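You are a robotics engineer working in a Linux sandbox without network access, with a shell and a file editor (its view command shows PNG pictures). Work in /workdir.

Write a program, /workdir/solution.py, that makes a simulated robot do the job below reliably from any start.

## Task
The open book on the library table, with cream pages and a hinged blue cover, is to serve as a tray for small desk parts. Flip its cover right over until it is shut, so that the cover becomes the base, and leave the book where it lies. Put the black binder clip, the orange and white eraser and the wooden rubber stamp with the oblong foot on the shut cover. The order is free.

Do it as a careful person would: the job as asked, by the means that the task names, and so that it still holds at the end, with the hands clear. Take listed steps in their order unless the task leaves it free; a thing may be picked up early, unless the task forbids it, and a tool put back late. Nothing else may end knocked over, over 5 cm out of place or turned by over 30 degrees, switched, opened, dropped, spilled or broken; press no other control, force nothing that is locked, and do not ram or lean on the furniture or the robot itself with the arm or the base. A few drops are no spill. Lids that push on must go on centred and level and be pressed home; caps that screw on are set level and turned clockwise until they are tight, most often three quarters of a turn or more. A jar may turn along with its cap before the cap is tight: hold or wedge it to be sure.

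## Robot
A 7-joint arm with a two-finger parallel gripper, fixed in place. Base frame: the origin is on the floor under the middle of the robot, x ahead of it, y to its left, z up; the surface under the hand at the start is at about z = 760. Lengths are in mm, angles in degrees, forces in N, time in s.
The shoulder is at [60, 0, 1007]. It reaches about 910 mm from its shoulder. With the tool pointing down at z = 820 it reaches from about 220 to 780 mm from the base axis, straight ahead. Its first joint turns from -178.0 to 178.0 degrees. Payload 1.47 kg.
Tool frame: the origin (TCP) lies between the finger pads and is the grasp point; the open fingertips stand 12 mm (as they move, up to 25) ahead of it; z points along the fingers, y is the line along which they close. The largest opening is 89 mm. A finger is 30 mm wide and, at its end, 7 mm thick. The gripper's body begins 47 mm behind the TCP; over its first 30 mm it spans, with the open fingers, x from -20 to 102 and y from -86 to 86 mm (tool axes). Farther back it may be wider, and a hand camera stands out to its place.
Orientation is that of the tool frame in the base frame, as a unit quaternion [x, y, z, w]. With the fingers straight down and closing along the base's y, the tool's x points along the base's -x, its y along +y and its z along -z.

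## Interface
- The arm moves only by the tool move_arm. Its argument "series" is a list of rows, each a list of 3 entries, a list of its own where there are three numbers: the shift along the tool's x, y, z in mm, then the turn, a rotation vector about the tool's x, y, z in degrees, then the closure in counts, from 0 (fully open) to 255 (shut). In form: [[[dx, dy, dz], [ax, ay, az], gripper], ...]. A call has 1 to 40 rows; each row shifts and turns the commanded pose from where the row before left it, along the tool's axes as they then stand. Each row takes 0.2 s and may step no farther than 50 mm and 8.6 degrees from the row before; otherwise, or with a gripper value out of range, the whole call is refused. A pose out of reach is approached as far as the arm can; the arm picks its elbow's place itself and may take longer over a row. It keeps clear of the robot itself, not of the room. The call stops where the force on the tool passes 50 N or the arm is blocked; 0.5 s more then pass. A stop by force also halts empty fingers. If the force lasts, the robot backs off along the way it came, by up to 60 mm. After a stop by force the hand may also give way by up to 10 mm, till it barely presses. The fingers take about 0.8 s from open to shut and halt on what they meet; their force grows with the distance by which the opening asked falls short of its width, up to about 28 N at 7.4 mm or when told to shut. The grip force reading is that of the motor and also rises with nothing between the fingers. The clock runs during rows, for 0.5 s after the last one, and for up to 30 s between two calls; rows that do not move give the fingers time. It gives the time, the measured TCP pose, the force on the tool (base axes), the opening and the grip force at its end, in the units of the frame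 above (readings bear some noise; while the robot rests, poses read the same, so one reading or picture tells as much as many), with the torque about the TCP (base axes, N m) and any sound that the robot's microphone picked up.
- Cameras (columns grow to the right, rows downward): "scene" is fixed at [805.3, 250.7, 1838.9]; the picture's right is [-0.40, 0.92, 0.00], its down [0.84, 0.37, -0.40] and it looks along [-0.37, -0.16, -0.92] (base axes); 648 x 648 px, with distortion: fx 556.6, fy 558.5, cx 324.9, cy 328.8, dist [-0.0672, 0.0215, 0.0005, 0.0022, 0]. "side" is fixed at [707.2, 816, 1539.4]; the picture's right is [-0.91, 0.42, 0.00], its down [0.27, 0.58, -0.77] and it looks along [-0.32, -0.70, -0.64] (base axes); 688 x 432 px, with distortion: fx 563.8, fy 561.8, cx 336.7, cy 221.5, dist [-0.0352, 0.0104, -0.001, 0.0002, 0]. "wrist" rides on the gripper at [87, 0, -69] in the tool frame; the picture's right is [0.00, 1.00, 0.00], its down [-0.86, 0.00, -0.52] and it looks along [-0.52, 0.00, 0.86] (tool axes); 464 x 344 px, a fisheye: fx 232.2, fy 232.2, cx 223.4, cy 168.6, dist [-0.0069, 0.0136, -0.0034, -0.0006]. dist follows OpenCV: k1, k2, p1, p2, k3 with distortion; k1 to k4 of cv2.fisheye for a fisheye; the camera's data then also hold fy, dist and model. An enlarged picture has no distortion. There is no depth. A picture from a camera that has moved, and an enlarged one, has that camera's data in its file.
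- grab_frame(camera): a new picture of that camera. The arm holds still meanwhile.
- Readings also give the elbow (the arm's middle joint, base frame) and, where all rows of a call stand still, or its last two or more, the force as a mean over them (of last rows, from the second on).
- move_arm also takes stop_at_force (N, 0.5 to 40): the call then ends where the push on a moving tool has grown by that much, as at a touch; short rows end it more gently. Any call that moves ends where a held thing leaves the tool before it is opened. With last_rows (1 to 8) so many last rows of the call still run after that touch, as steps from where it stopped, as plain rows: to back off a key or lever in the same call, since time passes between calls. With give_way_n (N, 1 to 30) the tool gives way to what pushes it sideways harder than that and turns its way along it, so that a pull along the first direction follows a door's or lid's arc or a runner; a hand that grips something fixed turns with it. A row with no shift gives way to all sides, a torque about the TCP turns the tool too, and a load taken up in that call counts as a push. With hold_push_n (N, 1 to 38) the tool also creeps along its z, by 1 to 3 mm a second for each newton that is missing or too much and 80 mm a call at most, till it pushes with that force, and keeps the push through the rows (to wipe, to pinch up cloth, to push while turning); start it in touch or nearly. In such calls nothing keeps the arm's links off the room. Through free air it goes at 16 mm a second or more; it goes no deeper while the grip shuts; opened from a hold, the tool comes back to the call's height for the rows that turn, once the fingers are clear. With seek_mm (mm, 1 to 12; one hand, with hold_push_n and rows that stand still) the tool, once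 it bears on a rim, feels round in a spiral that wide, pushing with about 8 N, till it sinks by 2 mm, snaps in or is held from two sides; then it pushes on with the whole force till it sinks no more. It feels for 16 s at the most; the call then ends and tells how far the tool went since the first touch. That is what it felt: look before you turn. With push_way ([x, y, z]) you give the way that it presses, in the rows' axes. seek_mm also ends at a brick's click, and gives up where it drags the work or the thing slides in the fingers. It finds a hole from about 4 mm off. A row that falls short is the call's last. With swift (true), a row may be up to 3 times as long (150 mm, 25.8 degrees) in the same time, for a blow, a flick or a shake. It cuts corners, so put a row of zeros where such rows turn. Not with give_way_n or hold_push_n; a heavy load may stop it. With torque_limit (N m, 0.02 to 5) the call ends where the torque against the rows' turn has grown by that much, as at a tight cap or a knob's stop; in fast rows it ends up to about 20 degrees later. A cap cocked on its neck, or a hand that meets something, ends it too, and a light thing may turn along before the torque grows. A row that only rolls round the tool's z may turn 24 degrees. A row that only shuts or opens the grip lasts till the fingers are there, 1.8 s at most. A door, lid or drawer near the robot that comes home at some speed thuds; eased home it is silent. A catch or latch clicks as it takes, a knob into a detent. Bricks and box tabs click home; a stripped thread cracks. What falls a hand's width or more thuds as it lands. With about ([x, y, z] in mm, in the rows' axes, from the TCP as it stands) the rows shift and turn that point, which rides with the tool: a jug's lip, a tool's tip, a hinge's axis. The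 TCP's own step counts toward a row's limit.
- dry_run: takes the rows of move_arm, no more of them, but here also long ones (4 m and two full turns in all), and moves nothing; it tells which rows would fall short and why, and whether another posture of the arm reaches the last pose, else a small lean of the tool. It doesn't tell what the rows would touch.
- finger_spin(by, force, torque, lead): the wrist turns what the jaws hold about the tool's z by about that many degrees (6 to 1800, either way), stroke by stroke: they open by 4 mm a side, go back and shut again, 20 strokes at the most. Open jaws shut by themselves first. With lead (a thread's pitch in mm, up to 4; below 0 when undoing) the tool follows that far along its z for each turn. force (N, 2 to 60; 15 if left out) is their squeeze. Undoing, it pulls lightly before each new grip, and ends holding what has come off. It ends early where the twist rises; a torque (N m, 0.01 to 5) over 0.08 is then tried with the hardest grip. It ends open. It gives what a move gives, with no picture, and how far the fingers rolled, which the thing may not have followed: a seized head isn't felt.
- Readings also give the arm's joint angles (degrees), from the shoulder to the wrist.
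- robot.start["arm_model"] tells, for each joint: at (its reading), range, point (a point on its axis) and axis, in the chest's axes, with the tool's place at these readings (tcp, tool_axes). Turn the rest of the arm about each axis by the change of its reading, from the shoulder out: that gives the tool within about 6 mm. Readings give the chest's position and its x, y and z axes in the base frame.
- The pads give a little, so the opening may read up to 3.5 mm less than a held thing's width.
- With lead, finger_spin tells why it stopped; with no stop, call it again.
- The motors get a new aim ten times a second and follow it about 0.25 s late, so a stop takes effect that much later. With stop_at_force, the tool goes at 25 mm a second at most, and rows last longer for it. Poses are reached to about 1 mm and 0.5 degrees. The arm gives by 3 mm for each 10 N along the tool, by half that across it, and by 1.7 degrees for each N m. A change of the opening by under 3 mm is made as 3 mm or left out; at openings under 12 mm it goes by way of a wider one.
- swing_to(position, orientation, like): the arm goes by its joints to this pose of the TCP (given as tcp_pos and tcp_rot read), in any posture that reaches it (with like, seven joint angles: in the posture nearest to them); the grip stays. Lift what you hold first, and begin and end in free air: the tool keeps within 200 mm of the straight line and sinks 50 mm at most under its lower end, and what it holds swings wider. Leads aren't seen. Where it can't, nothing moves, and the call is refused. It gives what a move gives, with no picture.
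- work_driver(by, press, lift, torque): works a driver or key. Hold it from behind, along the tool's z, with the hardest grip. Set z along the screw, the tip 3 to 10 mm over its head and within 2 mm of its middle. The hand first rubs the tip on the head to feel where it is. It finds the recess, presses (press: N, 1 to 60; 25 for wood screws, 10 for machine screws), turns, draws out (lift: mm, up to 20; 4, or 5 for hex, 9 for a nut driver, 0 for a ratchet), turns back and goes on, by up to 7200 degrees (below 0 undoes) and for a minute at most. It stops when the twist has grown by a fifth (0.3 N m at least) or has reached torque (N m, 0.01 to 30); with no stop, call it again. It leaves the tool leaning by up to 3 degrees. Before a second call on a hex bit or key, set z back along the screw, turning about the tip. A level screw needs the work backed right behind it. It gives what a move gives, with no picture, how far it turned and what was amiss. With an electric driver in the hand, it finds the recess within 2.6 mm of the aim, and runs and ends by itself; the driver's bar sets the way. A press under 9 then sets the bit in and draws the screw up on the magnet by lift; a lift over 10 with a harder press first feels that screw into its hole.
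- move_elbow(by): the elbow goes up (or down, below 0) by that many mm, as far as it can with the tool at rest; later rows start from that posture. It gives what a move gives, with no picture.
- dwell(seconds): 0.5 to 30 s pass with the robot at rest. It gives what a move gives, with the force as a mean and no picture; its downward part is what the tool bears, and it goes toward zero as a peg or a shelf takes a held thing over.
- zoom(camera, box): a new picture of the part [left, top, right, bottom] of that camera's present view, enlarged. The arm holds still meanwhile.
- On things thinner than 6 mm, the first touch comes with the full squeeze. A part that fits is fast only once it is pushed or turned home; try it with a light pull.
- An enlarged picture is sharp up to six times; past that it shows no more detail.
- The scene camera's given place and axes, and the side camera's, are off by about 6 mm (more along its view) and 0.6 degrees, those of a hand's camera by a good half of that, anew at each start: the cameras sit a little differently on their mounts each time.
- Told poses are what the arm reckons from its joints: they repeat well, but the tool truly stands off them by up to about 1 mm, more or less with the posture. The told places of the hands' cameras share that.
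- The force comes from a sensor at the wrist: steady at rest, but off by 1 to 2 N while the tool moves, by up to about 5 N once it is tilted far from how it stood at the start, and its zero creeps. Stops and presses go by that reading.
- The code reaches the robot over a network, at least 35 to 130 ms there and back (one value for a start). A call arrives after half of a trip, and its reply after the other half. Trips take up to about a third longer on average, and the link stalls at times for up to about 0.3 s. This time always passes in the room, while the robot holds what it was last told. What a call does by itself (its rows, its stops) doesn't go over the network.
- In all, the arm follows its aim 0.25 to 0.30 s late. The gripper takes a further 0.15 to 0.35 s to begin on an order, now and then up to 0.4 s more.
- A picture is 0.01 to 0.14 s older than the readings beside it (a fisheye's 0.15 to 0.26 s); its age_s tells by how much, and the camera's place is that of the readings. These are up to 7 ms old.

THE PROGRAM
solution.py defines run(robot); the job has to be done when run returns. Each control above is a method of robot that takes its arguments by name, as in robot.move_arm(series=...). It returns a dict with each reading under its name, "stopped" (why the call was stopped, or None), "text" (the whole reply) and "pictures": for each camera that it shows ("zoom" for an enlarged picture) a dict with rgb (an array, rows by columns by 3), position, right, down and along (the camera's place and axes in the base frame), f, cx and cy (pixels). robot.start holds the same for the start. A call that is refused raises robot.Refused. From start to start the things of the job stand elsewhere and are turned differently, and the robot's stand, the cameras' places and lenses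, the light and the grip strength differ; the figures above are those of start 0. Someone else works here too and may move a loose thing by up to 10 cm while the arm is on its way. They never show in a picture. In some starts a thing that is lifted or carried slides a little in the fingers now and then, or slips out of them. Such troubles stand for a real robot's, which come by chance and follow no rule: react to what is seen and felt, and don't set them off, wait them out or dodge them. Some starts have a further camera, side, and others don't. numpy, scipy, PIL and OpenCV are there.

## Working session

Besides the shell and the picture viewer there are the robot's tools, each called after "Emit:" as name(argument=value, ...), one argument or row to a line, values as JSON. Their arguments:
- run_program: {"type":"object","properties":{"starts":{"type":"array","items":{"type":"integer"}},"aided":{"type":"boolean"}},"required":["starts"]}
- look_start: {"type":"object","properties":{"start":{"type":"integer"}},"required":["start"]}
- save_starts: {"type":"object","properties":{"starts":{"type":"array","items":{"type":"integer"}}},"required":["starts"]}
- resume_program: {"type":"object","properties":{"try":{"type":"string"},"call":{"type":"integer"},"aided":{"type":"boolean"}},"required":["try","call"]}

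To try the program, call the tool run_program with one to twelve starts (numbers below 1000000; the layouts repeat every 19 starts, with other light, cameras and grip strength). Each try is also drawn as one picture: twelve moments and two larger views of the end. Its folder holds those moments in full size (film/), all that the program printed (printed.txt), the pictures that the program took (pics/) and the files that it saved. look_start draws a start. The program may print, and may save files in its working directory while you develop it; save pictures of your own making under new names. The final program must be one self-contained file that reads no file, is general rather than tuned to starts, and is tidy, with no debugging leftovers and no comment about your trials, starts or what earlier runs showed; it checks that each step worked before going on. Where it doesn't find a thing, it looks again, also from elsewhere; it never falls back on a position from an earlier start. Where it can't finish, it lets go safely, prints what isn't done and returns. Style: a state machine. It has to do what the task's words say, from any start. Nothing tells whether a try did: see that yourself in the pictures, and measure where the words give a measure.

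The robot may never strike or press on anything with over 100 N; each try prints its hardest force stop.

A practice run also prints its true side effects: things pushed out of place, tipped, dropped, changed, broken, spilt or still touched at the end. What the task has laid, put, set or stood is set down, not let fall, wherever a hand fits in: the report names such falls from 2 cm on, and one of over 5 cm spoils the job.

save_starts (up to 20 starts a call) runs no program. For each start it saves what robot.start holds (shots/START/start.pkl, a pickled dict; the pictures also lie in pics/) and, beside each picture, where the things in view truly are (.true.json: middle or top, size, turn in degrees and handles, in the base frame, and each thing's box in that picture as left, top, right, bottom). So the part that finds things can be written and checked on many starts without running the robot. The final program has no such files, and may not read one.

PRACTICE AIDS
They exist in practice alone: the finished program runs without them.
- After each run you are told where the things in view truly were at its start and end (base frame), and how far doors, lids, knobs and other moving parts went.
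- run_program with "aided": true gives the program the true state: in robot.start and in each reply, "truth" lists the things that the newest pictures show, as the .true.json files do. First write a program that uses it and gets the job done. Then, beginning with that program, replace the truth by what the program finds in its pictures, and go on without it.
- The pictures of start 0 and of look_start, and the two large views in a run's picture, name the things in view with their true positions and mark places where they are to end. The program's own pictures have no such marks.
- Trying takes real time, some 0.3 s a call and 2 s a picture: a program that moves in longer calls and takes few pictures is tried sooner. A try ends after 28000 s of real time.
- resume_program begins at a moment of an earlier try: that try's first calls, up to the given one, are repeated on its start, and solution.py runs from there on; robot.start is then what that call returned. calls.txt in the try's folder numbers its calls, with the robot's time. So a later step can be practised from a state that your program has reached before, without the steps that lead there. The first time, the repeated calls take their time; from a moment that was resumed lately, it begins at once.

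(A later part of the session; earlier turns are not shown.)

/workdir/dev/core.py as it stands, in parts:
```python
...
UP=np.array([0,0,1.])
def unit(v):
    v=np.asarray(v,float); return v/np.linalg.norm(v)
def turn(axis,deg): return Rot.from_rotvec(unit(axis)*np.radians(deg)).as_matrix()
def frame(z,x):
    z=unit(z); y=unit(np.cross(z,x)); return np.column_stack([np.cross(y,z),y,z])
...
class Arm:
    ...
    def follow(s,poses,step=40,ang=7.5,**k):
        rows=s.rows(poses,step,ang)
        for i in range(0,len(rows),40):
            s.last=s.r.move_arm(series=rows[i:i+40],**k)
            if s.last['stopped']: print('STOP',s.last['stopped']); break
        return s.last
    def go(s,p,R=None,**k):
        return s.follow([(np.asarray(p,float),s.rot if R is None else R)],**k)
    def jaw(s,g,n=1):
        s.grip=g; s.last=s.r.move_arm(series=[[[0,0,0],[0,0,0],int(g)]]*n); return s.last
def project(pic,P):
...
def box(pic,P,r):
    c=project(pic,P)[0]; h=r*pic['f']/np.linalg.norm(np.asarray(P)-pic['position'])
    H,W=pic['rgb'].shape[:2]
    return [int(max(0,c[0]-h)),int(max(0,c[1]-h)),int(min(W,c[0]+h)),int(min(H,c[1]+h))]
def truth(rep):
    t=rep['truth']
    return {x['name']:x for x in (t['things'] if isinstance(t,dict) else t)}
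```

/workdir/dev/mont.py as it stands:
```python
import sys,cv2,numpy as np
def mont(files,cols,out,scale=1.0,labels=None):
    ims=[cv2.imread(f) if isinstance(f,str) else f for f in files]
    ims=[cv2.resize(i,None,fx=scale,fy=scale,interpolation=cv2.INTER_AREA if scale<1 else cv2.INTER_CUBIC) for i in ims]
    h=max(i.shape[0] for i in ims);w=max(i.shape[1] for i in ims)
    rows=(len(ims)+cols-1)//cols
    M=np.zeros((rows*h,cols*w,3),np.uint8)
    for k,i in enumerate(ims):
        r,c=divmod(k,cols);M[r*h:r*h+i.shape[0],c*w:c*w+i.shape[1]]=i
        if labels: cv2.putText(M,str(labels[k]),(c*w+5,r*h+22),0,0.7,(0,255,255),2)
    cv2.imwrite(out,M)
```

```bash
cd /workdir/runs/002_start0; ls . pics film; cat calls.txt | cut -c1-200; tail -n +2 printed.txt | head -n -1 | cut -c1-400 | grep -v chest | head -90
```

```text
.:
calls.txt
film
film.png
pics
printed.txt
solution.py

film:
00_0s.png
01_0s.png
02_6s.png
03_6s.png
04_6s.png
05_6s.png
06_11s.png
07_11s.png
08_11s.png
09_11s.png
10_11s.png
11_11s.png

pics:
000_scene.json
000_scene.png
000_side.json
000_side.png
000_wrist.json
000_wrist.png
001_zoom.json
001_zoom.png
002_zoom.json
002_zoom.png
003_zoom.json
003_zoom.png
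004_zoom.json
004_zoom.png
005_zoom.json
005_zoom.png
006_zoom.json
006_zoom.png
010_wrist.json
010_wrist.png
011_zoom.json
011_zoom.png
015_wrist.json
015_wrist.png
016_zoom.json
016_zoom.png
1 0.1 s zoom
2 0.2 s zoom
3 0.3 s zoom
4 0.5 s zoom
5 0.6 s zoom
6 0.7 s zoom
7 4.3 s swing_to
8 5.6 s move_arm
9 5.7 s grab_frame
10 5.8 s zoom
11 9.0 s move_arm
12 10.6 s move_arm
13 10.7 s grab_frame
14 10.8 s zoom
15 10.9 s dry_run
1.85 times; it has an f, cx and cy of its own {'position': array([ 707.2,  816. , 1539.4]), 'right': array([-0.9097,  0.4152,  0.    ]), 'down': array([ 0.2652,  0.5809, -0.7695]), 'along': array([-0.3195, -0.7001, -0.6386]), 'f': 1045.5, 'cx': 291.9, 'cy': 38.0, 'age_s': 0.087, 'rgb': (433, 688, 3)}
time_s: 4.3
tcp_pos: [400.1, 299.7, 1150.4]
tcp_rot: [0.924, 0.382, -0.002, 0.002]
ft_force: [-0.1, -0.3, 0.4]
ft_torque: [0.03, -0.01, 0.0]
opening: 88.8
gripper_force: 0.0
joint angles: [32.2, -2.3, 9.0, 89.2, 0.2, 93.4, -3.8]
elbow: [90.0, 28.0, 1302.1]
time_s: 5.6
tcp_pos: [419.8, 330.5, 1079.3]
tcp_rot: [0.924, 0.382, -0.001, 0.001]
ft_force: [-0.2, 0.2, 0.2]
ft_torque: [-0.03, -0.03, 0.01]
opening: 88.8
gripper_force: 0.0
joint angles: [32.8, 2.2, 10.1, 96.0, -0.5, 82.1, -2.0]
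elbow: [107.9, 42.0, 1297.8]
joints allow a turn about the tool's z of: [170.0, -170.0]
taken dict_keys(['stopped', 'text', 'taken', 'truth', 'pictures'])
{'position': array([ 480.8,  391.6, 1149.5]), 'right': array([ 0.7058, -0.7084,  0.0024]), 'down': array([-0.6064, -0.6025,  0.5188]), 'along': array([-0.3661, -0.3676, -0.8549]), 'f': 329.5, 'cx': 216.7, 'cy': 228.6, 'age_s': 0.211, 'rgb': (464, 464, 3)}
time_s: 9.0
tcp_pos: [685.8, -37.6, 967.8]
tcp_rot: [0.989, 0.0, 0.145, -0.001]
ft_force: [0.3, 0.7, 0.4]
ft_torque: [-0.1, 0.06, -0.03]
opening: 88.8
gripper_force: 0.0
joint angles: [6.1, 18.9, -11.2, 98.3, 6.8, 46.7, -8.0]
elbow: [204.0, 5.0, 1268.0]
joints allow a turn about the tool's z of: [210.0, -180.0]
time_s: 10.6
tcp_pos: [715.1, -37.7, 848.2]
tcp_rot: [0.989, 0.0, 0.145, -0.001]
ft_force: [0.4, 1.1, 0.4]
ft_torque: [-0.16, 0.06, -0.05]
opening: 88.8
gripper_force: 0.1
joint angles: [4.0, 32.8, -8.7, 97.8, 10.2, 33.4, -10.3]
elbow: [262.1, 6.1, 1225.1]
joints allow a turn about the tool's z of: [210.0, -200.0]
```

```bash
cd /workdir/dev; python3 -c "
from mont import *
d='../runs/002_start0/pics/'
mont([d+f for f in ['001_zoom.png','002_zoom.png','004_zoom.png','005_zoom.png','006_zoom.png','010_wrist.png','011_zoom.png','015_wrist.png','016_zoom.png']],3,'m.png',0.9)
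"
```

```text
(no output)
```

View /workdir/dev/m.png

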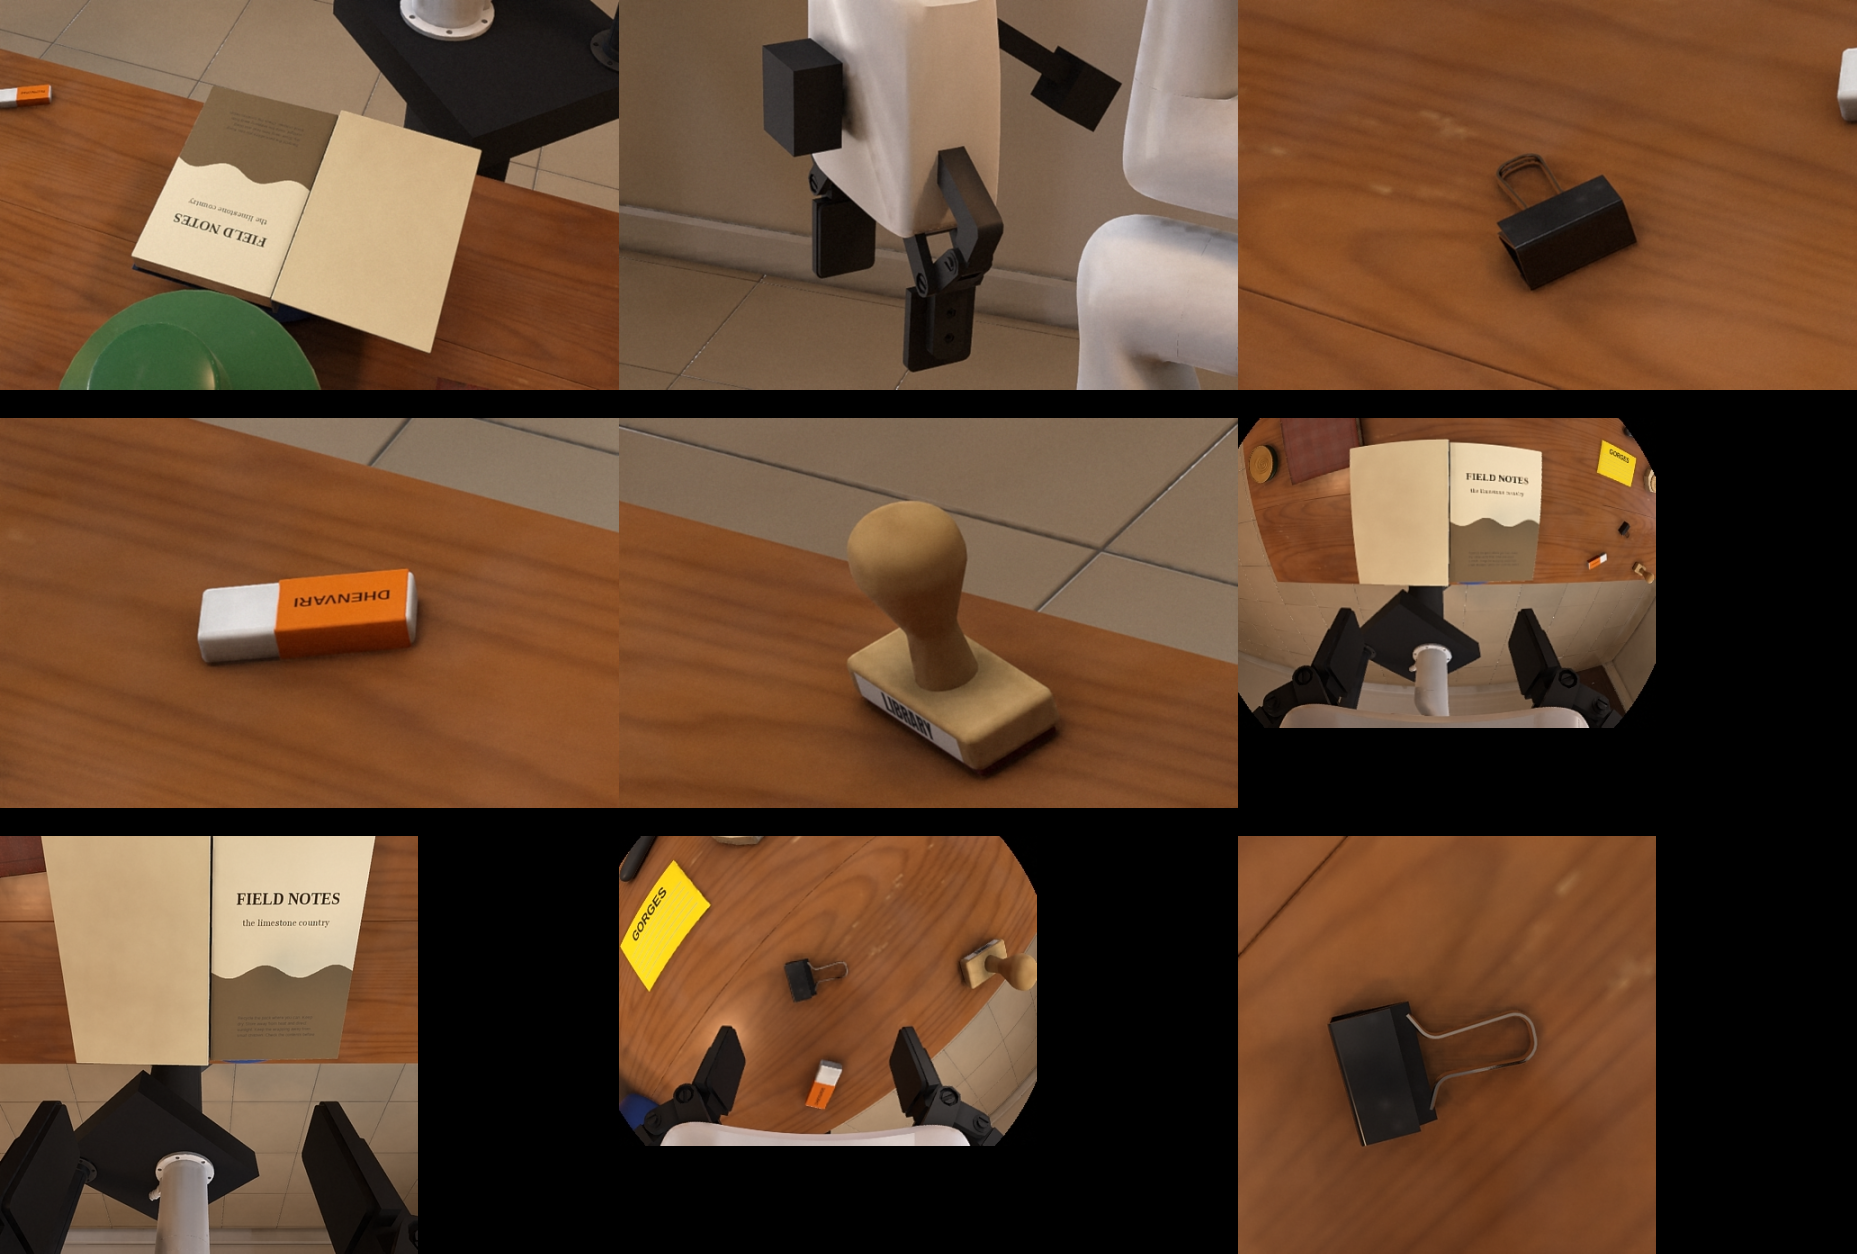

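```bash
cd /workdir; cat >> dev/core.py <<'E'
def tip(opening):
    y=35.465-(44.5-opening/2); return 12+np.sqrt(55**2-y*y)-42.04
def counts(opening): return int(round(255*(1-opening/89)))
E
cat > dev/e2.py <<'E'
def show(tag,r):
    T=truth(r); c=T.get('book cover',{}); b=T.get('book',{})
    print(tag,r['time_s'],r['tcp_pos'],r['ft_force'],r['opening'],r['joint angles'],c.get('now'),c.get('pivot'),c.get('axis'),c.get('handles'),b.get('centre'),b.get('tilt'),r['stopped'],[l for l in r['text'].split('\n') if 'sound' in l or 'heard' in l])
def run(robot):
    a=Arm(robot); T=truth(robot.start); S=robot.start['pictures']
    c=T['book cover']; P=np.array(c['pivot']); v=-unit(c['axis']); d=np.array(c['handles'][0])-P; d=unit(d-v*(d@v))
    u=turn(v,185)@d
    n=np.cross(u,v); print(u,v,n)
    def pose(phi,w,depth=18):
        th=np.interp(phi,[5,185],[-50,55]); s=np.clip((phi-90)/25,-1,1)
        z=np.sin(np.radians(th))*u-np.cos(np.radians(th))*n
        side=np.cos(np.radians(th))*u+np.sin(np.radians(th))*n
        E=P+135*(np.cos(np.radians(phi))*u+np.sin(np.radians(phi))*n)
        return E+side*s*w/2-z*(tip(w)-depth),frame(z,v)
    p,R=pose(192,40)
    a.jaw(counts(40))
    r=robot.swing_to(position=(p+60*UP-60*u).tolist(),orientation=Rot.from_matrix(R).as_quat().tolist(),like=[60,10,0,89,0,80,0]); a.last=r; show('pre',r)
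    show('pre2',a.go(p-50*u,R))
    show('in',a.go(p,R,step=10))
    robot.zoom(camera='side',box=box(S['side'],P,260))
    for phi in range(180,0,-15):
        show(phi,a.follow([pose(q,40) for q in (phi+10,phi+5,phi)],step=15))
        if phi in(165,120,75,30,15): robot.zoom(camera='side',box=box(S['side'],P,260))
    show('out',a.go(a.pos+40*u,step=8))
    show('up',a.go(a.pos+100*UP))
    robot.zoom(camera='side',box=box(S['side'],P,260))
    show('w',robot.dwell(seconds=2))
E
cat dev/core.py dev/e2.py > solution.py
```

```text
(no output)
```

Emit:
run_program(
  starts=[0],
  aided=true,
)

```text
start 0: the program ran to its end; ended at 31 s after 26 calls; force stops 0; side effects: none; picture: runs/003_start0/film.png
truly, at the start (base frame, mm): book cover middle [390.0, 375.0, 883.0], turned to 185.0 degrees (shut 0.0, open 185.0); binder clip middle [745.0, -38.0, 768.0], turned -167.0 degrees; eraser middle [626.0, -43.0, 766.0], turned -17.0 degrees; rubber stamp middle [763.0, -211.0, 799.0], turned 118.0 degrees; book middle [481.0, 281.0, 870.0], turned -45.0 degrees; lid middle [443.0, 267.0, 848.0], turned -45.0 degrees; biscuit tin middle [443.0, 267.0, 802.0], turned -45.0 degrees
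truly, at the end (base frame, mm): book cover middle [486.0, 279.0, 882.0], turned to -0.0 degrees (shut 0.0, open 185.0); binder clip middle [745.0, -38.0, 768.0], turned -167.0 degrees; eraser middle [626.0, -43.0, 766.0], turned -17.0 degrees; rubber stamp middle [763.0, -211.0, 799.0], turned 118.0 degrees; book middle [482.0, 280.0, 869.0], turned -46.0 degrees; lid middle [443.0, 267.0, 847.0], turned -45.0 degrees; biscuit tin middle [443.0, 267.0, 802.0], turned -45.0 degrees; index card middle [799.0, 135.0, 761.0], turned -49.0 degrees; ink pad middle [792.0, 481.0, 768.0], turned -45.0 degrees; kitchen scale tare button middle [925.0, 268.0, 779.0], slid to -0.0 (shut 0.0, open 2.0)
truly, parts that move: book cover turns from 0 (shut) to 185 (open) degrees: 185 at the start, -0 to 185 on the way, -0 at the end; kitchen scale tare button slides from 0 (shut) to 2 (open) mm: -0 at the start, -0 to -0 on the way, -0 at the end
775.0] 90 None []
135 13.9 [398.9, 397.6, 995.1] [-0.8, -0.6, 0.9] 40.3 [75.4, 23.2, -20.8, 84.3, -13.6, 89.0, 8.9] 138.8 [439.0, 327.0, 889.0] [-0.69, -0.7, 0.19] [[387.0, 404.0, 983.0]] [396.0, 622.0, 775.0] 90 None []
120 15.2 [424.5, 378.8, 1013.7] [-0.3, -0.6, 0.5] 40.3 [69.2, 21.7, -21.4, 82.1, -6.7, 89.7, 2.5] 123.3 [439.0, 327.0, 889.0] [-0.69, -0.7, 0.19] [[410.0, 387.0, 1004.0]] [396.0, 622.0, 775.0] 90 None []
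105 16.6 [443.3, 360.7, 1021.9] [-0.2, -1.1, 0.5] 40.3 [63.3, 20.8, -21.7, 81.1, 0.4, 90.2, -4.0] 111.7 [439.0, 327.0, 888.0] [-0.69, -0.7, 0.19] [[429.0, 371.0, 1013.0]] [396.0, 622.0, 775.0] 90 None ['heard: pop']
90 17.9 [461.6, 344.7, 1024.2] [-0.1, -1.4, 0.3] 40.3 [56.6, 22.4, -21.8, 78.2, 8.6, 92.9, -10.2] 101.5 [439.0, 327.0, 888.0] [-0.69, -0.7, 0.19] [[446.0, 355.0, 1018.0]] [396.0, 622.0, 775.0] 90 None ['heard: snap']
75 19.1 [477.4, 327.3, 1019.5] [-0.5, -0.8, 0.1] 40.3 [50.1, 24.0, -21.7, 77.0, 16.3, 94.9, -15.9] 91.8 [439.0, 327.0, 888.0] [-0.69, -0.7, 0.19] [[462.0, 339.0, 1019.0]] [396.0, 622.0, 775.0] 90 None []
60 20.5 [494.5, 307.3, 1010.5] [-0.1, -1.4, -0.3] 40.3 [43.5, 26.7, -21.4, 75.2, 23.1, 97.7, -21.4] 63.1 [439.0, 327.0, 888.0] [-0.69, -0.7, 0.19] [[504.0, 294.0, 999.0]] [396.0, 622.0, 775.0] 90 None []
45 22.0 [513.6, 283.9, 990.2] [0.1, -1.6, -1.0] 40.3 [37.1, 32.1, -22.9, 72.3, 31.8, 102.2, -27.6] 48.2 [439.0, 327.0, 888.0] [-0.69, -0.7, 0.19] [[520.0, 271.0, 978.0]] [396.0, 622.0, 775.0] 90 None []
30 23.3 [524.0, 264.8, 965.4] [0.2, -1.9, -1.4] 40.3 [31.1, 35.8, -21.5, 72.4, 37.3, 104.2, -31.9] 34.2 [439.0, 327.0, 888.0] [-0.69, -0.7, 0.19] [[531.0, 254.0, 952.0]] [396.0, 622.0, 775.0] 90 None []
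15 24.7 [532.6, 249.3, 934.4] [0.1, -2.8, -2.0] 40.3 [24.5, 42.1, -19.1, 69.8, 42.6, 107.9, -35.8] 18.4 [439.0, 327.0, 888.0] [-0.69, -0.7, 0.19] [[535.0, 240.0, 918.0]] [396.0, 622.0, 775.0] 90 None []
out 26.5 [560.0, 221.1, 932.7] [-0.1, -2.1, -1.7] 40.3 [19.3, 48.2, -18.4, 59.6, 42.3, 112.5, -36.0] -0.0 [439.0, 327.0, 888.0] [-0.69, -0.7, 0.19] [[532.0, 232.0, 877.0]] [482.0, 280.0, 869.0] 12 None ['heard: thud']
up 27.8 [561.0, 222.1, 1032.6] [0.1, -2.2, -2.2] 40.3 [13.8, 50.5, -14.4, 39.3, 45.2, 126.2, -24.1] -0.0 [439.0, 327.0, 888.0] [-0.69, -0.7, 0.19] [[532.0, 232.0, 877.0]] [482.0, 280.0, 869.0] 12 None []
w 30.5 [560.9, 222.3, 1032.9] [0.1, -2.1, -1.9] 40.3 [13.7, 50.6, -14.3, 39.2, 45.3, 126.2, -24.1] -0.0 [439.0, 327.0, 888.0] [-0.69, -0.7, 0.19] [[532.0, 232.0, 877.0]] [482.0, 280.0, 869.0] 12 None []
```

```bash
cd /workdir/dev; head -8 ../runs/003_start0/printed.txt; python3 -c "
from mont import *
import glob
mont(sorted(glob.glob('../runs/003_start0/pics/*zoom.png')),3,'m.png',0.8)
"
```

```text
[ 0.70705766 -0.70638548 -0.03300026] [ 0.68790508  0.69787472 -0.19939278] [0.16387821 0.11828114 0.97936383]
pre 5.7 [305.6, 458.2, 944.1] [-1.0, -1.4, 1.0] 40.3 [92.4, 40.0, -19.1, 76.2, -29.2, 100.6, 26.3] 185.0 [438.0, 328.0, 886.0] [-0.69, -0.7, 0.2] [[343.0, 420.0, 879.0]] [481.0, 281.0, 870.0] 12 None []
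pre2 6.7 [311.9, 450.7, 883.5] [-0.9, -1.5, 1.1] 40.3 [92.5, 42.9, -20.2, 81.6, -27.2, 93.1, 29.4] 185.0 [438.0, 328.0, 886.0] [-0.69, -0.7, 0.2] [[343.0, 420.0, 879.0]] [481.0, 281.0, 870.0] 12 None []
in 8.6 [348.9, 415.5, 881.7] [-0.7, -1.7, 1.0] 40.3 [90.2, 38.4, -21.5, 90.1, -30.2, 87.6, 28.7] 185.0 [438.0, 328.0, 886.0] [-0.69, -0.7, 0.2] [[343.0, 420.0, 879.0]] [396.0, 622.0, 775.0] 90 None []
180 10.0 [351.3, 420.4, 910.1] [-0.9, -1.3, 0.4] 40.3 [89.2, 35.5, -21.4, 88.5, -29.1, 89.1, 26.4] 183.7 [439.0, 327.0, 889.0] [-0.69, -0.7, 0.19] [[345.0, 421.0, 892.0]] [396.0, 622.0, 775.0] 90 None []
165 11.3 [361.1, 419.1, 941.4] [-0.9, -0.8, 0.6] 40.3 [85.4, 30.7, -20.8, 87.0, -24.6, 89.3, 21.0] 169.2 [439.0, 327.0, 889.0] [-0.69, -0.7, 0.19] [[353.0, 422.0, 924.0]] [396.0, 622.0, 775.0] 90 None []
150 12.7 [378.4, 411.0, 972.2] [-1.0, -1.1, 0.8] 40.3 [80.7, 26.3, -20.7, 85.7, -19.4, 89.0, 15.4] 153.6 [439.0, 327.0, 889.0] [-0.69, -0.7, 0.19] [[368.0, 416.0, 957.0]] [396.0, 622.0, 775.0] 90 None []
135 13.9 [398.9, 397.6, 995.1] [-0.8, -0.6, 0.9] 40.3 [75.4, 23.2, -20.8, 84.3, -13.6, 89.0, 8.9] 138.8 [439.0, 327.0, 889.0] [-0.69, -0.7, 0.19] [[387.0, 404.0, 983.0]] [396.0, 622.0, 775.0] 90 None []
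```

View /workdir/dev/m.png

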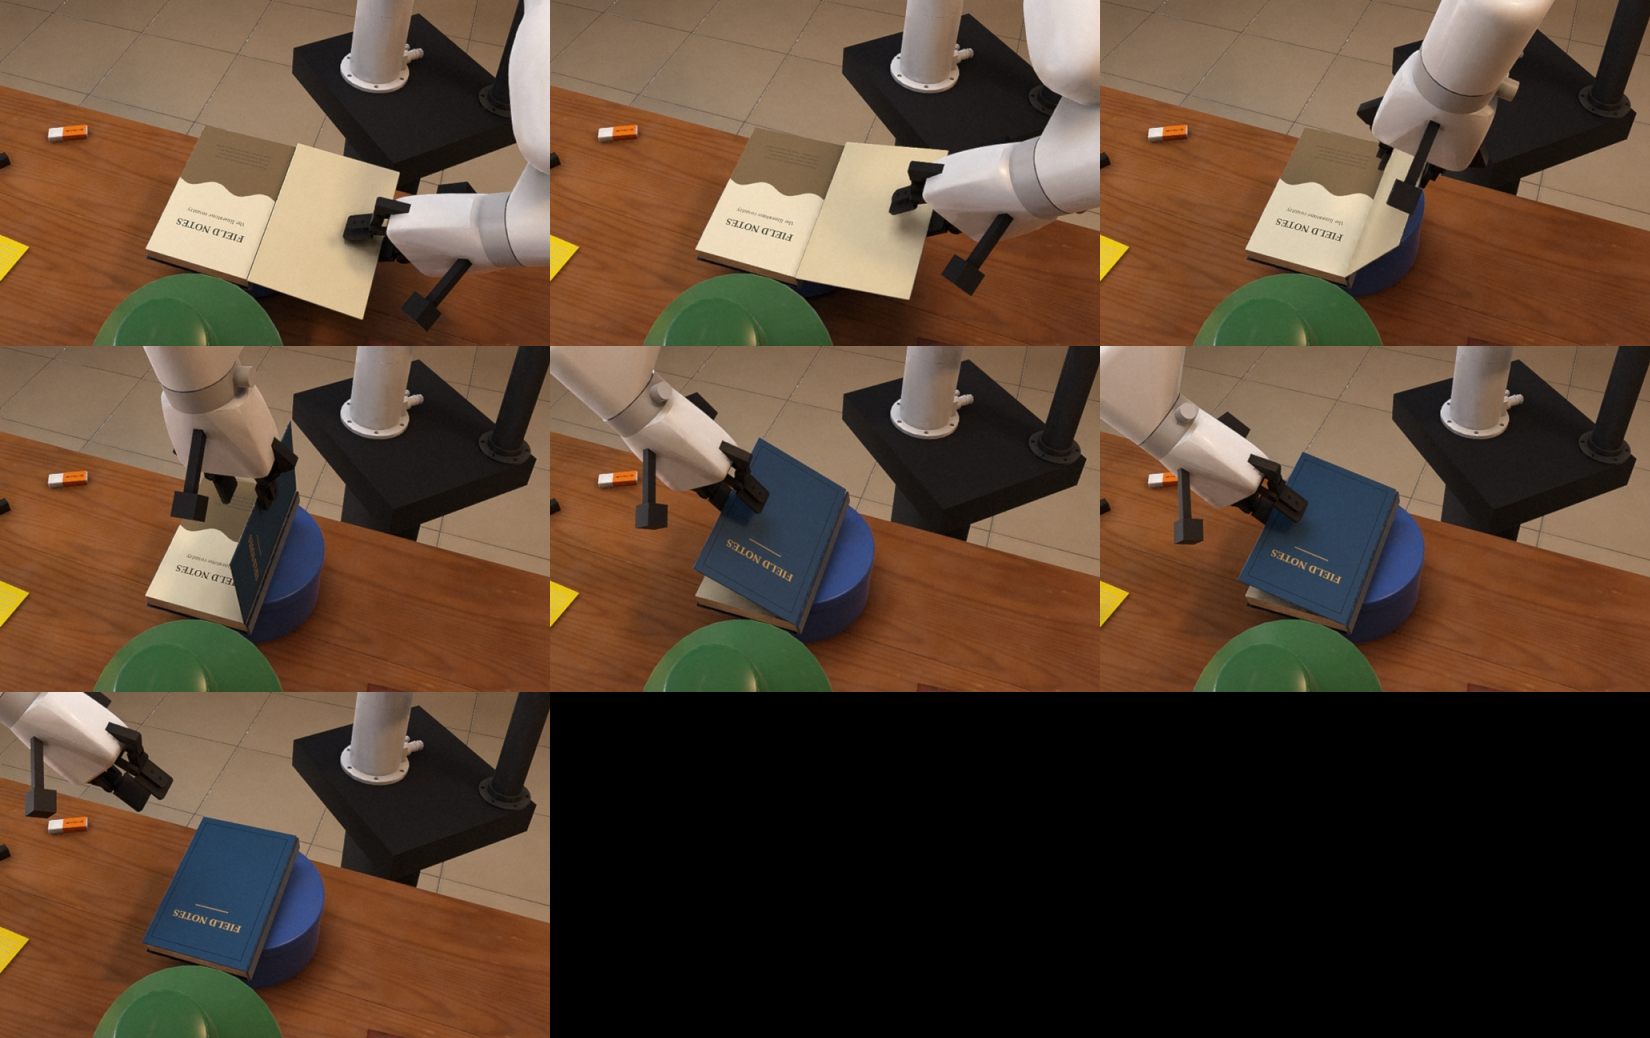

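```bash
cd /workdir; cat > dev/e3.py <<'E'
def run(robot):
    a=Arm(robot); S=robot.start['pictures']; out=[]
    p=np.array([480,130,1000.]); cam=S['side']
    d=unit(p+[0,0,80]-cam['position'])
    z=unit(-UP-d*(-UP@d)); x=np.cross(d,z)
    for k,(R,g) in enumerate([(frame(z,x),0),(frame(z,x),170),(frame(z,-d),0),(frame(z,-d),110),(frame(z,-d),190)]):
        r=robot.swing_to(position=p.tolist(),orientation=Rot.from_matrix(R).as_quat().tolist(),like=[15,0,0,89,0,80,0]); a.last=r
        a.jaw(g); print(a.last['opening'],a.last['joint angles'])
        r=robot.zoom(camera='side',box=box(cam,p-z*100,170))
        out.append((r['pictures']['zoom'],a.pos,a.rot,a.last['opening']))
    pickle.dump(out,open('grip.pkl','wb'))
    a.go([450,100,1100],frame([0,0,-1],[1,0,0]))
    for g in range(0,256,25): a.jaw(g); print(g,a.last['opening'],a.last['time_s'])
    a.jaw(255); print(a.last['opening'],a.last['gripper_force'])
    p0=a.pos
    for i in range(8):
        a.last=robot.move_arm(series=[[[40 if i%2==0 else -40,0,0],[0,0,0],255]]*2); print(a.last['tcp_pos'],a.last['tcp_rot'])
    for i in range(3):
        a.last=robot.move_arm(series=[[[0,0,0],[0,0,0],255]]*2); print(a.last['tcp_pos'],a.last['tcp_rot'])
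E
cat dev/core.py dev/e3.py > solution.py
```

```text
(no output)
```

Emit:
run_program(
  starts=[0],
)

```text
start 0: the program ran to its end; ended at 49 s after 39 calls; force stops 0; side effects: none; picture: runs/004_start0/film.png
truly, at the start (base frame, mm): book cover middle [390.0, 375.0, 883.0], turned to 185.0 degrees (shut 0.0, open 185.0); binder clip middle [745.0, -38.0, 768.0], turned -167.0 degrees; eraser middle [626.0, -43.0, 766.0], turned -17.0 degrees; rubber stamp middle [763.0, -211.0, 799.0], turned 118.0 degrees; book middle [481.0, 281.0, 870.0], turned -45.0 degrees; lid middle [443.0, 267.0, 848.0], turned -45.0 degrees; biscuit tin middle [443.0, 267.0, 802.0], turned -45.0 degrees
truly, at the end (base frame, mm): book cover middle [390.0, 375.0, 883.0], turned to 185.0 degrees (shut 0.0, open 185.0); binder clip middle [745.0, -38.0, 768.0], turned -167.0 degrees; eraser middle [626.0, -43.0, 766.0], turned -17.0 degrees; rubber stamp middle [763.0, -211.0, 799.0], turned 118.0 degrees; book middle [481.0, 281.0, 870.0], turned -45.0 degrees; lid middle [443.0, 267.0, 848.0], turned -45.0 degrees; biscuit tin middle [443.0, 267.0, 802.0], turned -45.0 degrees
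truly, parts that move: book cover turns from 0 (shut) to 185 (open) degrees: 185 at the start, 185 to 185 on the way, 185 at the end
88.8 [-17.8, -17.2, 20.3, 134.0, 43.8, 57.9, -2.2]
30.0 [-17.7, -17.2, 20.3, 134.0, 43.8, 57.9, -2.2]
88.8 [77.4, -41.5, -63.4, 136.7, -13.3, 45.6, -49.3]
50.9 [76.7, -40.6, -62.9, 136.8, -11.9, 45.3, -50.3]
22.8 [75.6, -39.4, -62.2, 136.8, -9.9, 45.1, -51.8]
0 88.8 21.8
25 79.9 23.0
50 72.0 24.3
75 62.9 26.0
100 54.0 27.3
125 44.9 28.5
150 36.7 29.8
175 28.1 31.1
200 18.7 32.3
225 10.8 33.6
250 1.9 34.9
0.0 22.7
[530.0, 99.5, 1100.0] [1.0, -0.002, 0.002, 0.003]
[449.5, 100.0, 1100.0] [1.0, -0.002, 0.003, 0.003]
[529.3, 99.2, 1099.9] [1.0, -0.002, 0.002, 0.003]
[449.6, 99.6, 1100.0] [1.0, -0.001, 0.003, 0.003]
[529.8, 100.0, 1100.1] [1.0, -0.002, 0.002, 0.003]
[448.8, 100.0, 1100.1] [1.0, -0.002, 0.003, 0.003]
[529.9, 100.0, 1100.3] [1.0, -0.002, 0.003, 0.003]
[448.9, 99.7, 1099.8] [1.0, -0.002, 0.004, 0.003]
[449.4, 99.7, 1099.8] [1.0, -0.002, 0.003, 0.003]
[449.4, 99.7, 1099.8] [1.0, -0.002, 0.003, 0.003]
[449.4, 99.7, 1099.8] [1.0, -0.002, 0.003, 0.003]
```

```bash
cd /workdir/dev; ls ../runs/004_start0; python3 -c "
from core import *
from mont import *
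G=pickle.load(open('../runs/004_start0/grip.pkl','rb'))
ims=[]
for k,(pic,p,R,o) in enumerate(G):
    ax=0 if k<2 else 1
    s=1.6
    a,b=np.meshgrid(np.arange(-130,130,1/s),np.arange(-260,50,1/s))
    P=p+a.reshape(-1,1)*R[:,ax]+b.reshape(-1,1)*R[:,2]
    uv=project(pic,P).reshape(a.shape+(2,)).astype(np.float32)
    im=cv2.remap(pic['rgb'][...,::-1],uv[...,0],uv[...,1],1)
    im=(255*(im/255.)**0.7).astype(np.uint8)
    for t in range(-120,130,20):
        cv2.line(im,(int((t+130)*s),0),(int((t+130)*s),999),(0,255,0) if t else (0,0,255),1) if t%40==0 else 0
        if t%40==0: cv2.putText(im,str(t),(int((t+130)*s),12),0,.4,(255,0,0),1)
    for t in range(-240,50,40):
        cv2.line(im,(0,int((t+260)*s)),(999,int((t+260)*s)),(0,255,0) if t else (0,0,255),1); cv2.putText(im,str(t),(0,int((t+260)*s)),0,.4,(255,0,0),1)
    ims.append(im)
mont([ims[i] for i in (0,2,3,4)],4,'m.png')
"
```

```text
calls.txt
film
film.png
grip.pkl
pics
printed.txt
solution.py
```

View /workdir/dev/m.png

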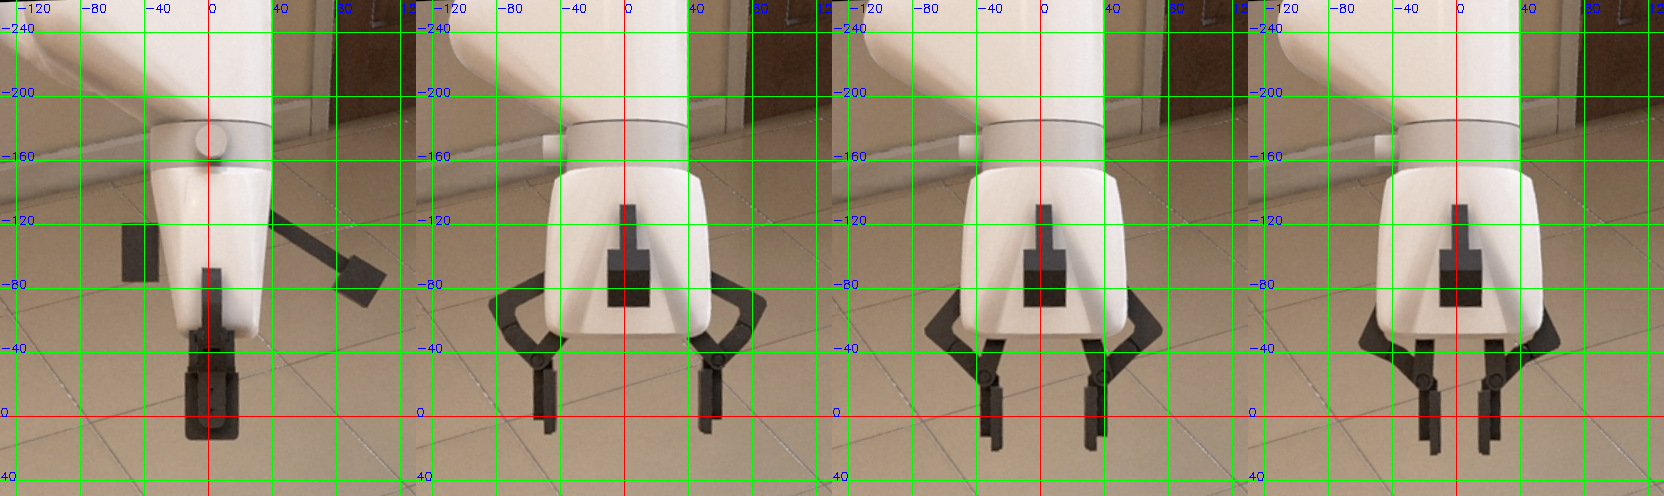

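```bash
cd /workdir
cat > dev/m1.py <<'E'
import numpy as np, cv2, pickle, time
from scipy.spatial.transform import Rotation as Rot
UP=np.array([0,0,1.]); SHOULDER=np.array([60,0,1007.]); TABLE=760.
def unit(v):
    v=np.asarray(v,float); return v/np.linalg.norm(v)
def turn(axis,deg): return Rot.from_rotvec(unit(axis)*np.radians(deg)).as_matrix()
def frame(z,x):
    z=unit(z); y=unit(np.cross(z,x)); return np.column_stack([np.cross(y,z),y,z])
def outward(p): return unit((p-SHOULDER)*[1,1,0])
def roll_of(p,R):
    F=frame(R[:,2],outward(p-247*R[:,2])); return np.degrees(np.arctan2(R[:,0]@F[:,1],R[:,0]@F[:,0]))
def rolled(p,z,roll): return turn(z,roll)@frame(z,outward(p-247*unit(z)))
def stretch(p,R):
    w=p-247*R[:,2]-SHOULDER; a=w@R[:,2]
    return np.hypot(a,np.linalg.norm(w-a*R[:,2])-76)
def tip(opening):
    y=opening/2-9; return np.sqrt(55**2-y*y)-30
def counts(opening): return int(np.clip(round(255*(1-opening/89)),0,255))
def hand_points(w):
    t=tip(w); P=[]
    for s in(-1,1):
        for x in(-15,0,15):
            P+=[(x,s*(w/2+d),t-z) for d,z in((0,0),(7,0),(14,11),(14,25),(16,45))]
        for x in(-12,12): P+=[(x,s*(54+.37*w),-42-.3*w),(x,s*(36+.43*w),-32-.25*w)]
        P+=[(x,s*y,z) for x,z in((-20,-47),(30,-47),(-30,-100),(34,-100),(-38,-150),(38,-150)) for y in(0,26,52)]
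        P+=[(-55,s*20,-84),(-55,s*20,-120),(76,s*13,-80),(98,s*13,-66),(110,s*13,-88)]
    return np.array(P,float)
def box_gap(P,c,R,half):
    q=np.abs((P-c)@R)-half
    return np.linalg.norm(np.maximum(q,0),axis=-1)+np.minimum(q.max(-1),0)
class Arm:
    def __init__(s,robot):
        s.r=robot; s.last=robot.start; s.grip=0
    @property
    def pos(s): return np.array(s.last['tcp_pos'],float)
    @property
    def rot(s): return Rot.from_quat(s.last['tcp_rot']).as_matrix()
    def rows(s,poses,step=40,ang=7.0):
        p,R=s.pos,s.rot; out=[]
        for q,Q in poses:
            p0,z0,r0,r1=p,R[:,2],roll_of(p,R),roll_of(q,Q)
            n=max(1,int(np.ceil(np.linalg.norm(q-p)/step)))
            while True:
                ts=np.arange(n+1)/n; ps=[p0+t*(q-p0) for t in ts]
                Rs=[rolled(x,z0+t*(Q[:,2]-z0),r0+t*(r1-r0)) for x,t in zip(ps,ts)]
                rv=[Rot.from_matrix(A.T@B).as_rotvec(degrees=True) for A,B in zip(Rs,Rs[1:])]
                m=np.linalg.norm(rv,axis=1).max()
                if m<=ang: break
                n=max(n+1,int(n*m/ang))
            out+=[[(A.T@(b-a)).tolist(),w.tolist(),s.grip] for A,a,b,w in zip(Rs,ps,ps[1:],rv)]
            p,R=q,Q
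        return out
    def follow(s,poses,step=40,ang=7.0,**k):
        rows=s.rows(poses,step,ang)
        for i in range(0,len(rows),40):
            s.last=s.r.move_arm(series=rows[i:i+40],**k)
            if s.last['stopped']: break
        return s.last
    def go(s,p,R=None,**k):
        return s.follow([(np.asarray(p,float),s.rot if R is None else R)],**k)
    def jaw(s,w):
        s.grip=counts(w); s.last=s.r.move_arm(series=[[[0,0,0],[0,0,0],s.grip]]); return s.last
E
sed -n '/^def project/,/^def tip/p' dev/core.py | head -n -1 >> dev/m1.py
cat > dev/e4.py <<'E'
LOG=[]
def show(tag,r,name=None):
    T=truth(r); c=T.get(name,{})
    print(tag,r['time_s'],r['tcp_pos'],'F',r['ft_force'],r['opening'],r['gripper_force'],'q7',r['joint angles'][6],c.get('centre'),c.get('yaw'),c.get('tilt'),r['stopped'],[l for l in r['text'].split('\n') if 'heard' in l or 'short' in l])
def view_pose(target,dist,lean=12):
    o=outward(target); z=turn(np.cross(o,UP),lean)@-UP; R=frame(z,o)
    ray=R@np.array([-np.sin(np.radians(17)),0,np.cos(np.radians(17))])
    return target-ray*dist-R@[87,0,-69],R
def snap(robot,a,tag,target=None,rad=60,cam='wrist'):
    r=robot.grab_frame(camera=cam); w=r['pictures'][cam]; LOG.append((tag,w,r['truth'],a.last['opening'],a.pos,a.rot))
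    if target is not None:
        z=robot.zoom(camera=cam,box=box(w,target,rad)); LOG.append((tag+' zoom',z['pictures']['zoom'],z['truth'],a.last['opening'],a.pos,a.rot))
    return truth(r)
def book_of(T):
    c=T['book cover']; P=np.array(c['pivot']); v=-unit(c['axis']); d=np.array(c['handles'][0])-P; d=unit(d-v*(d@v))
    u=turn(v,c['now'])@d; return P,u,v,np.cross(u,v)
def grasps(name,t):
    c=np.array(t['centre'],float); ax=turn(UP,t['yaw'])
    if name=='eraser': return [(c,ax[:,1],22,0),(c,ax[:,0],62,12)]
    if name=='binder clip': return [(c+14*ax[:,1],ax[:,0],32,0)]
    return [(np.array(t['handles'][0]),turn(UP,k)@ax[:,0],30,0) for k in range(0,180,15)]
def plan(name,t,obst):
    best=None
    for c,y0,w,cost0 in grasps(name,t):
        H=hand_points(min(89,w+28))
        for s in(1,-1):
            for pitch in range(-45,46,5):
                for lean in((0,) if name=='rubber stamp' else(0,-5,5,-10,10)):
                    y=s*y0; R=turn(y,pitch)@frame(-UP,np.cross(y,-UP)); R=turn(R[:,0],lean)@R
                    if name=='rubber stamp': p=c+R[:,2]*(20-tip(w))
                    else:
                        h=1.5+15*abs(R[2,0])+(w/2+7)*abs(R[2,1])
                        p=np.array([c[0],c[1],TABLE+h])-R[:,2]*tip(w)
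                    hov=p-R[:,2]*90
                    if max(stretch(p,R),stretch(hov,R))>636 or abs(roll_of(p,R))>140: continue
                    P=np.vstack([H@R.T+p-R[:,2]*k for k in(0,30,60,90)])
                    gap=min(box_gap(P,*o).min() for o in obst)
                    cost=cost0+abs(pitch)*.5+abs(lean)*1.5+abs(roll_of(p,R))*.05+max(0,20-gap)*3
                    if best is None or cost<best[0]: best=(cost,p,R,w,gap,pitch,lean)
    return best
def run(robot):
    try: job(robot)
    finally: pickle.dump(LOG,open('log.pkl','wb'))
def job(robot):
    a=Arm(robot); T=truth(robot.start)
    P,u,v,n=book_of(T)
    p,R=view_pose(P,340)
    a.last=robot.swing_to(position=p.tolist(),orientation=Rot.from_matrix(R).as_quat().tolist(),like=[40,0,0,89,0,80,0])
    T.update(snap(robot,a,'open',P,200)); P,u,v,n=book_of(T)
    def pose(phi,w,depth=18):
        th=np.interp(phi,[8,185],[-62,55]); s=np.clip((phi-90)/25,-1,1)
        z=np.sin(np.radians(th))*u-np.cos(np.radians(th))*n
        side=np.cos(np.radians(th))*u+np.sin(np.radians(th))*n
        E=P+135*(np.cos(np.radians(phi))*u+np.sin(np.radians(phi))*n)
        return E+side*s*w/2-z*(tip(w)-depth),frame(z,v)
    p,R=pose(192,36); a.jaw(36)
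    show('pre',a.follow([(p+130*UP-60*u,R),(p-50*u,R)]))
    T.update(snap(robot,a,'edge',P-135*u,130))
    show('in',a.go(p,R,step=10))
    snap(robot,a,'in',P-135*u,60)
    show('flip',a.follow([pose(q,36) for q in range(188,11,-4)],step=15))
    show('out',a.go(a.pos+35*u-6*n,step=4))
    show('up',a.go(a.pos+100*UP)); a.jaw(89)
    done=[]
    for name,slot in(('eraser',-50),('binder clip',52),('rubber stamp',0)):
      for attempt in range(2):
        a.follow([view_pose(P+67*u,300)])
        T.update(snap(robot,a,'shut',P+67*u,150)); P,u,v,n=book_of(T); B=np.column_stack([u,v,n]); C=P+67*u
        T.update(snap(robot,a,'scene',cam='scene'))
        for look in range(3):
            obst=[(C-60*n,B,np.array([80,100,62]))]+[(np.array(T[k]['centre']),turn(UP,T[k]['yaw']),np.array(T[k]['size'])/2) for k in('eraser','binder clip','rubber stamp') if k!=name]
            c0=np.array(T[name]['centre'])
            if look==0:
                q,Q=view_pose(c0,330,lean=25)
                show('far',a.go(q,Q),name); T.update(snap(robot,a,'far '+name,c0,130)); continue
            cost,p,R,w,gap,pitch,lean=plan(name,T[name],obst); print(name,'plan',round(cost),w,round(gap),pitch,lean,round(roll_of(p,R)),round(stretch(p,R)))
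            hov=p-R[:,2]*90
            show('hov',a.follow([(hov+UP*60-outward(p)*30,R),(hov,R)]),name)
            T.update(snap(robot,a,'hover '+name,c0,60))
            if np.linalg.norm(T[name]['centre']-c0)<3: break
        a.jaw(w+28)
        show('down',a.go(p,R,step=20),name); snap(robot,a,'down '+name,c0,55)
        show('shut',a.jaw(0),name); snap(robot,a,'grip '+name,c0,55)
        foot=R.T@(np.array([c0[0],c0[1],TABLE])-a.pos); up=R.T@UP; long=R.T@turn(UP,T[name]['yaw'])[:,1 if name=='binder clip' else 0]
        opts=[]
        for s in(1,-1):
            Q=frame(n,s*u)@frame(up,long).T; q=C+1.5*n+slot*v-Q@foot; opts.append((abs(roll_of(q,Q)),s,q,Q))
        _,_,q,Q=min(opts)
        r=a.follow([(hov,R),((hov+q)/2*[1,1,0]+UP*(q[2]+70),R),(q+70*n,Q)],step=30); show('carry',r,name)
        snap(robot,a,'held '+name,a.pos+a.rot@foot,60); show('held',robot.dwell(seconds=.5),name)
        if not r['stopped']:
            r=a.go(q+12*n,Q,step=15); show('near',r,name)
        if r['stopped'] or r['opening']<5:
            print(r['text'][:200]); a.jaw(89); T.update(snap(robot,a,'lost',cam='scene')); continue
        show('touch',a.go(q-12*n,Q,step=1.5,stop_at_force=2),name); print('  depth',(a.pos-q)@n)
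        show('open',a.jaw(w+16),name)
        show('away',a.go(a.pos-Q[:,2]*80,step=20),name); a.jaw(89)
        break
    a.follow([view_pose(P+67*u,300)]); snap(robot,a,'end',P+67*u,150)
    show('end',robot.dwell(seconds=5),'rubber stamp')
E
cat dev/m1.py dev/e4.py > solution.py
```

```text
(no output)
```

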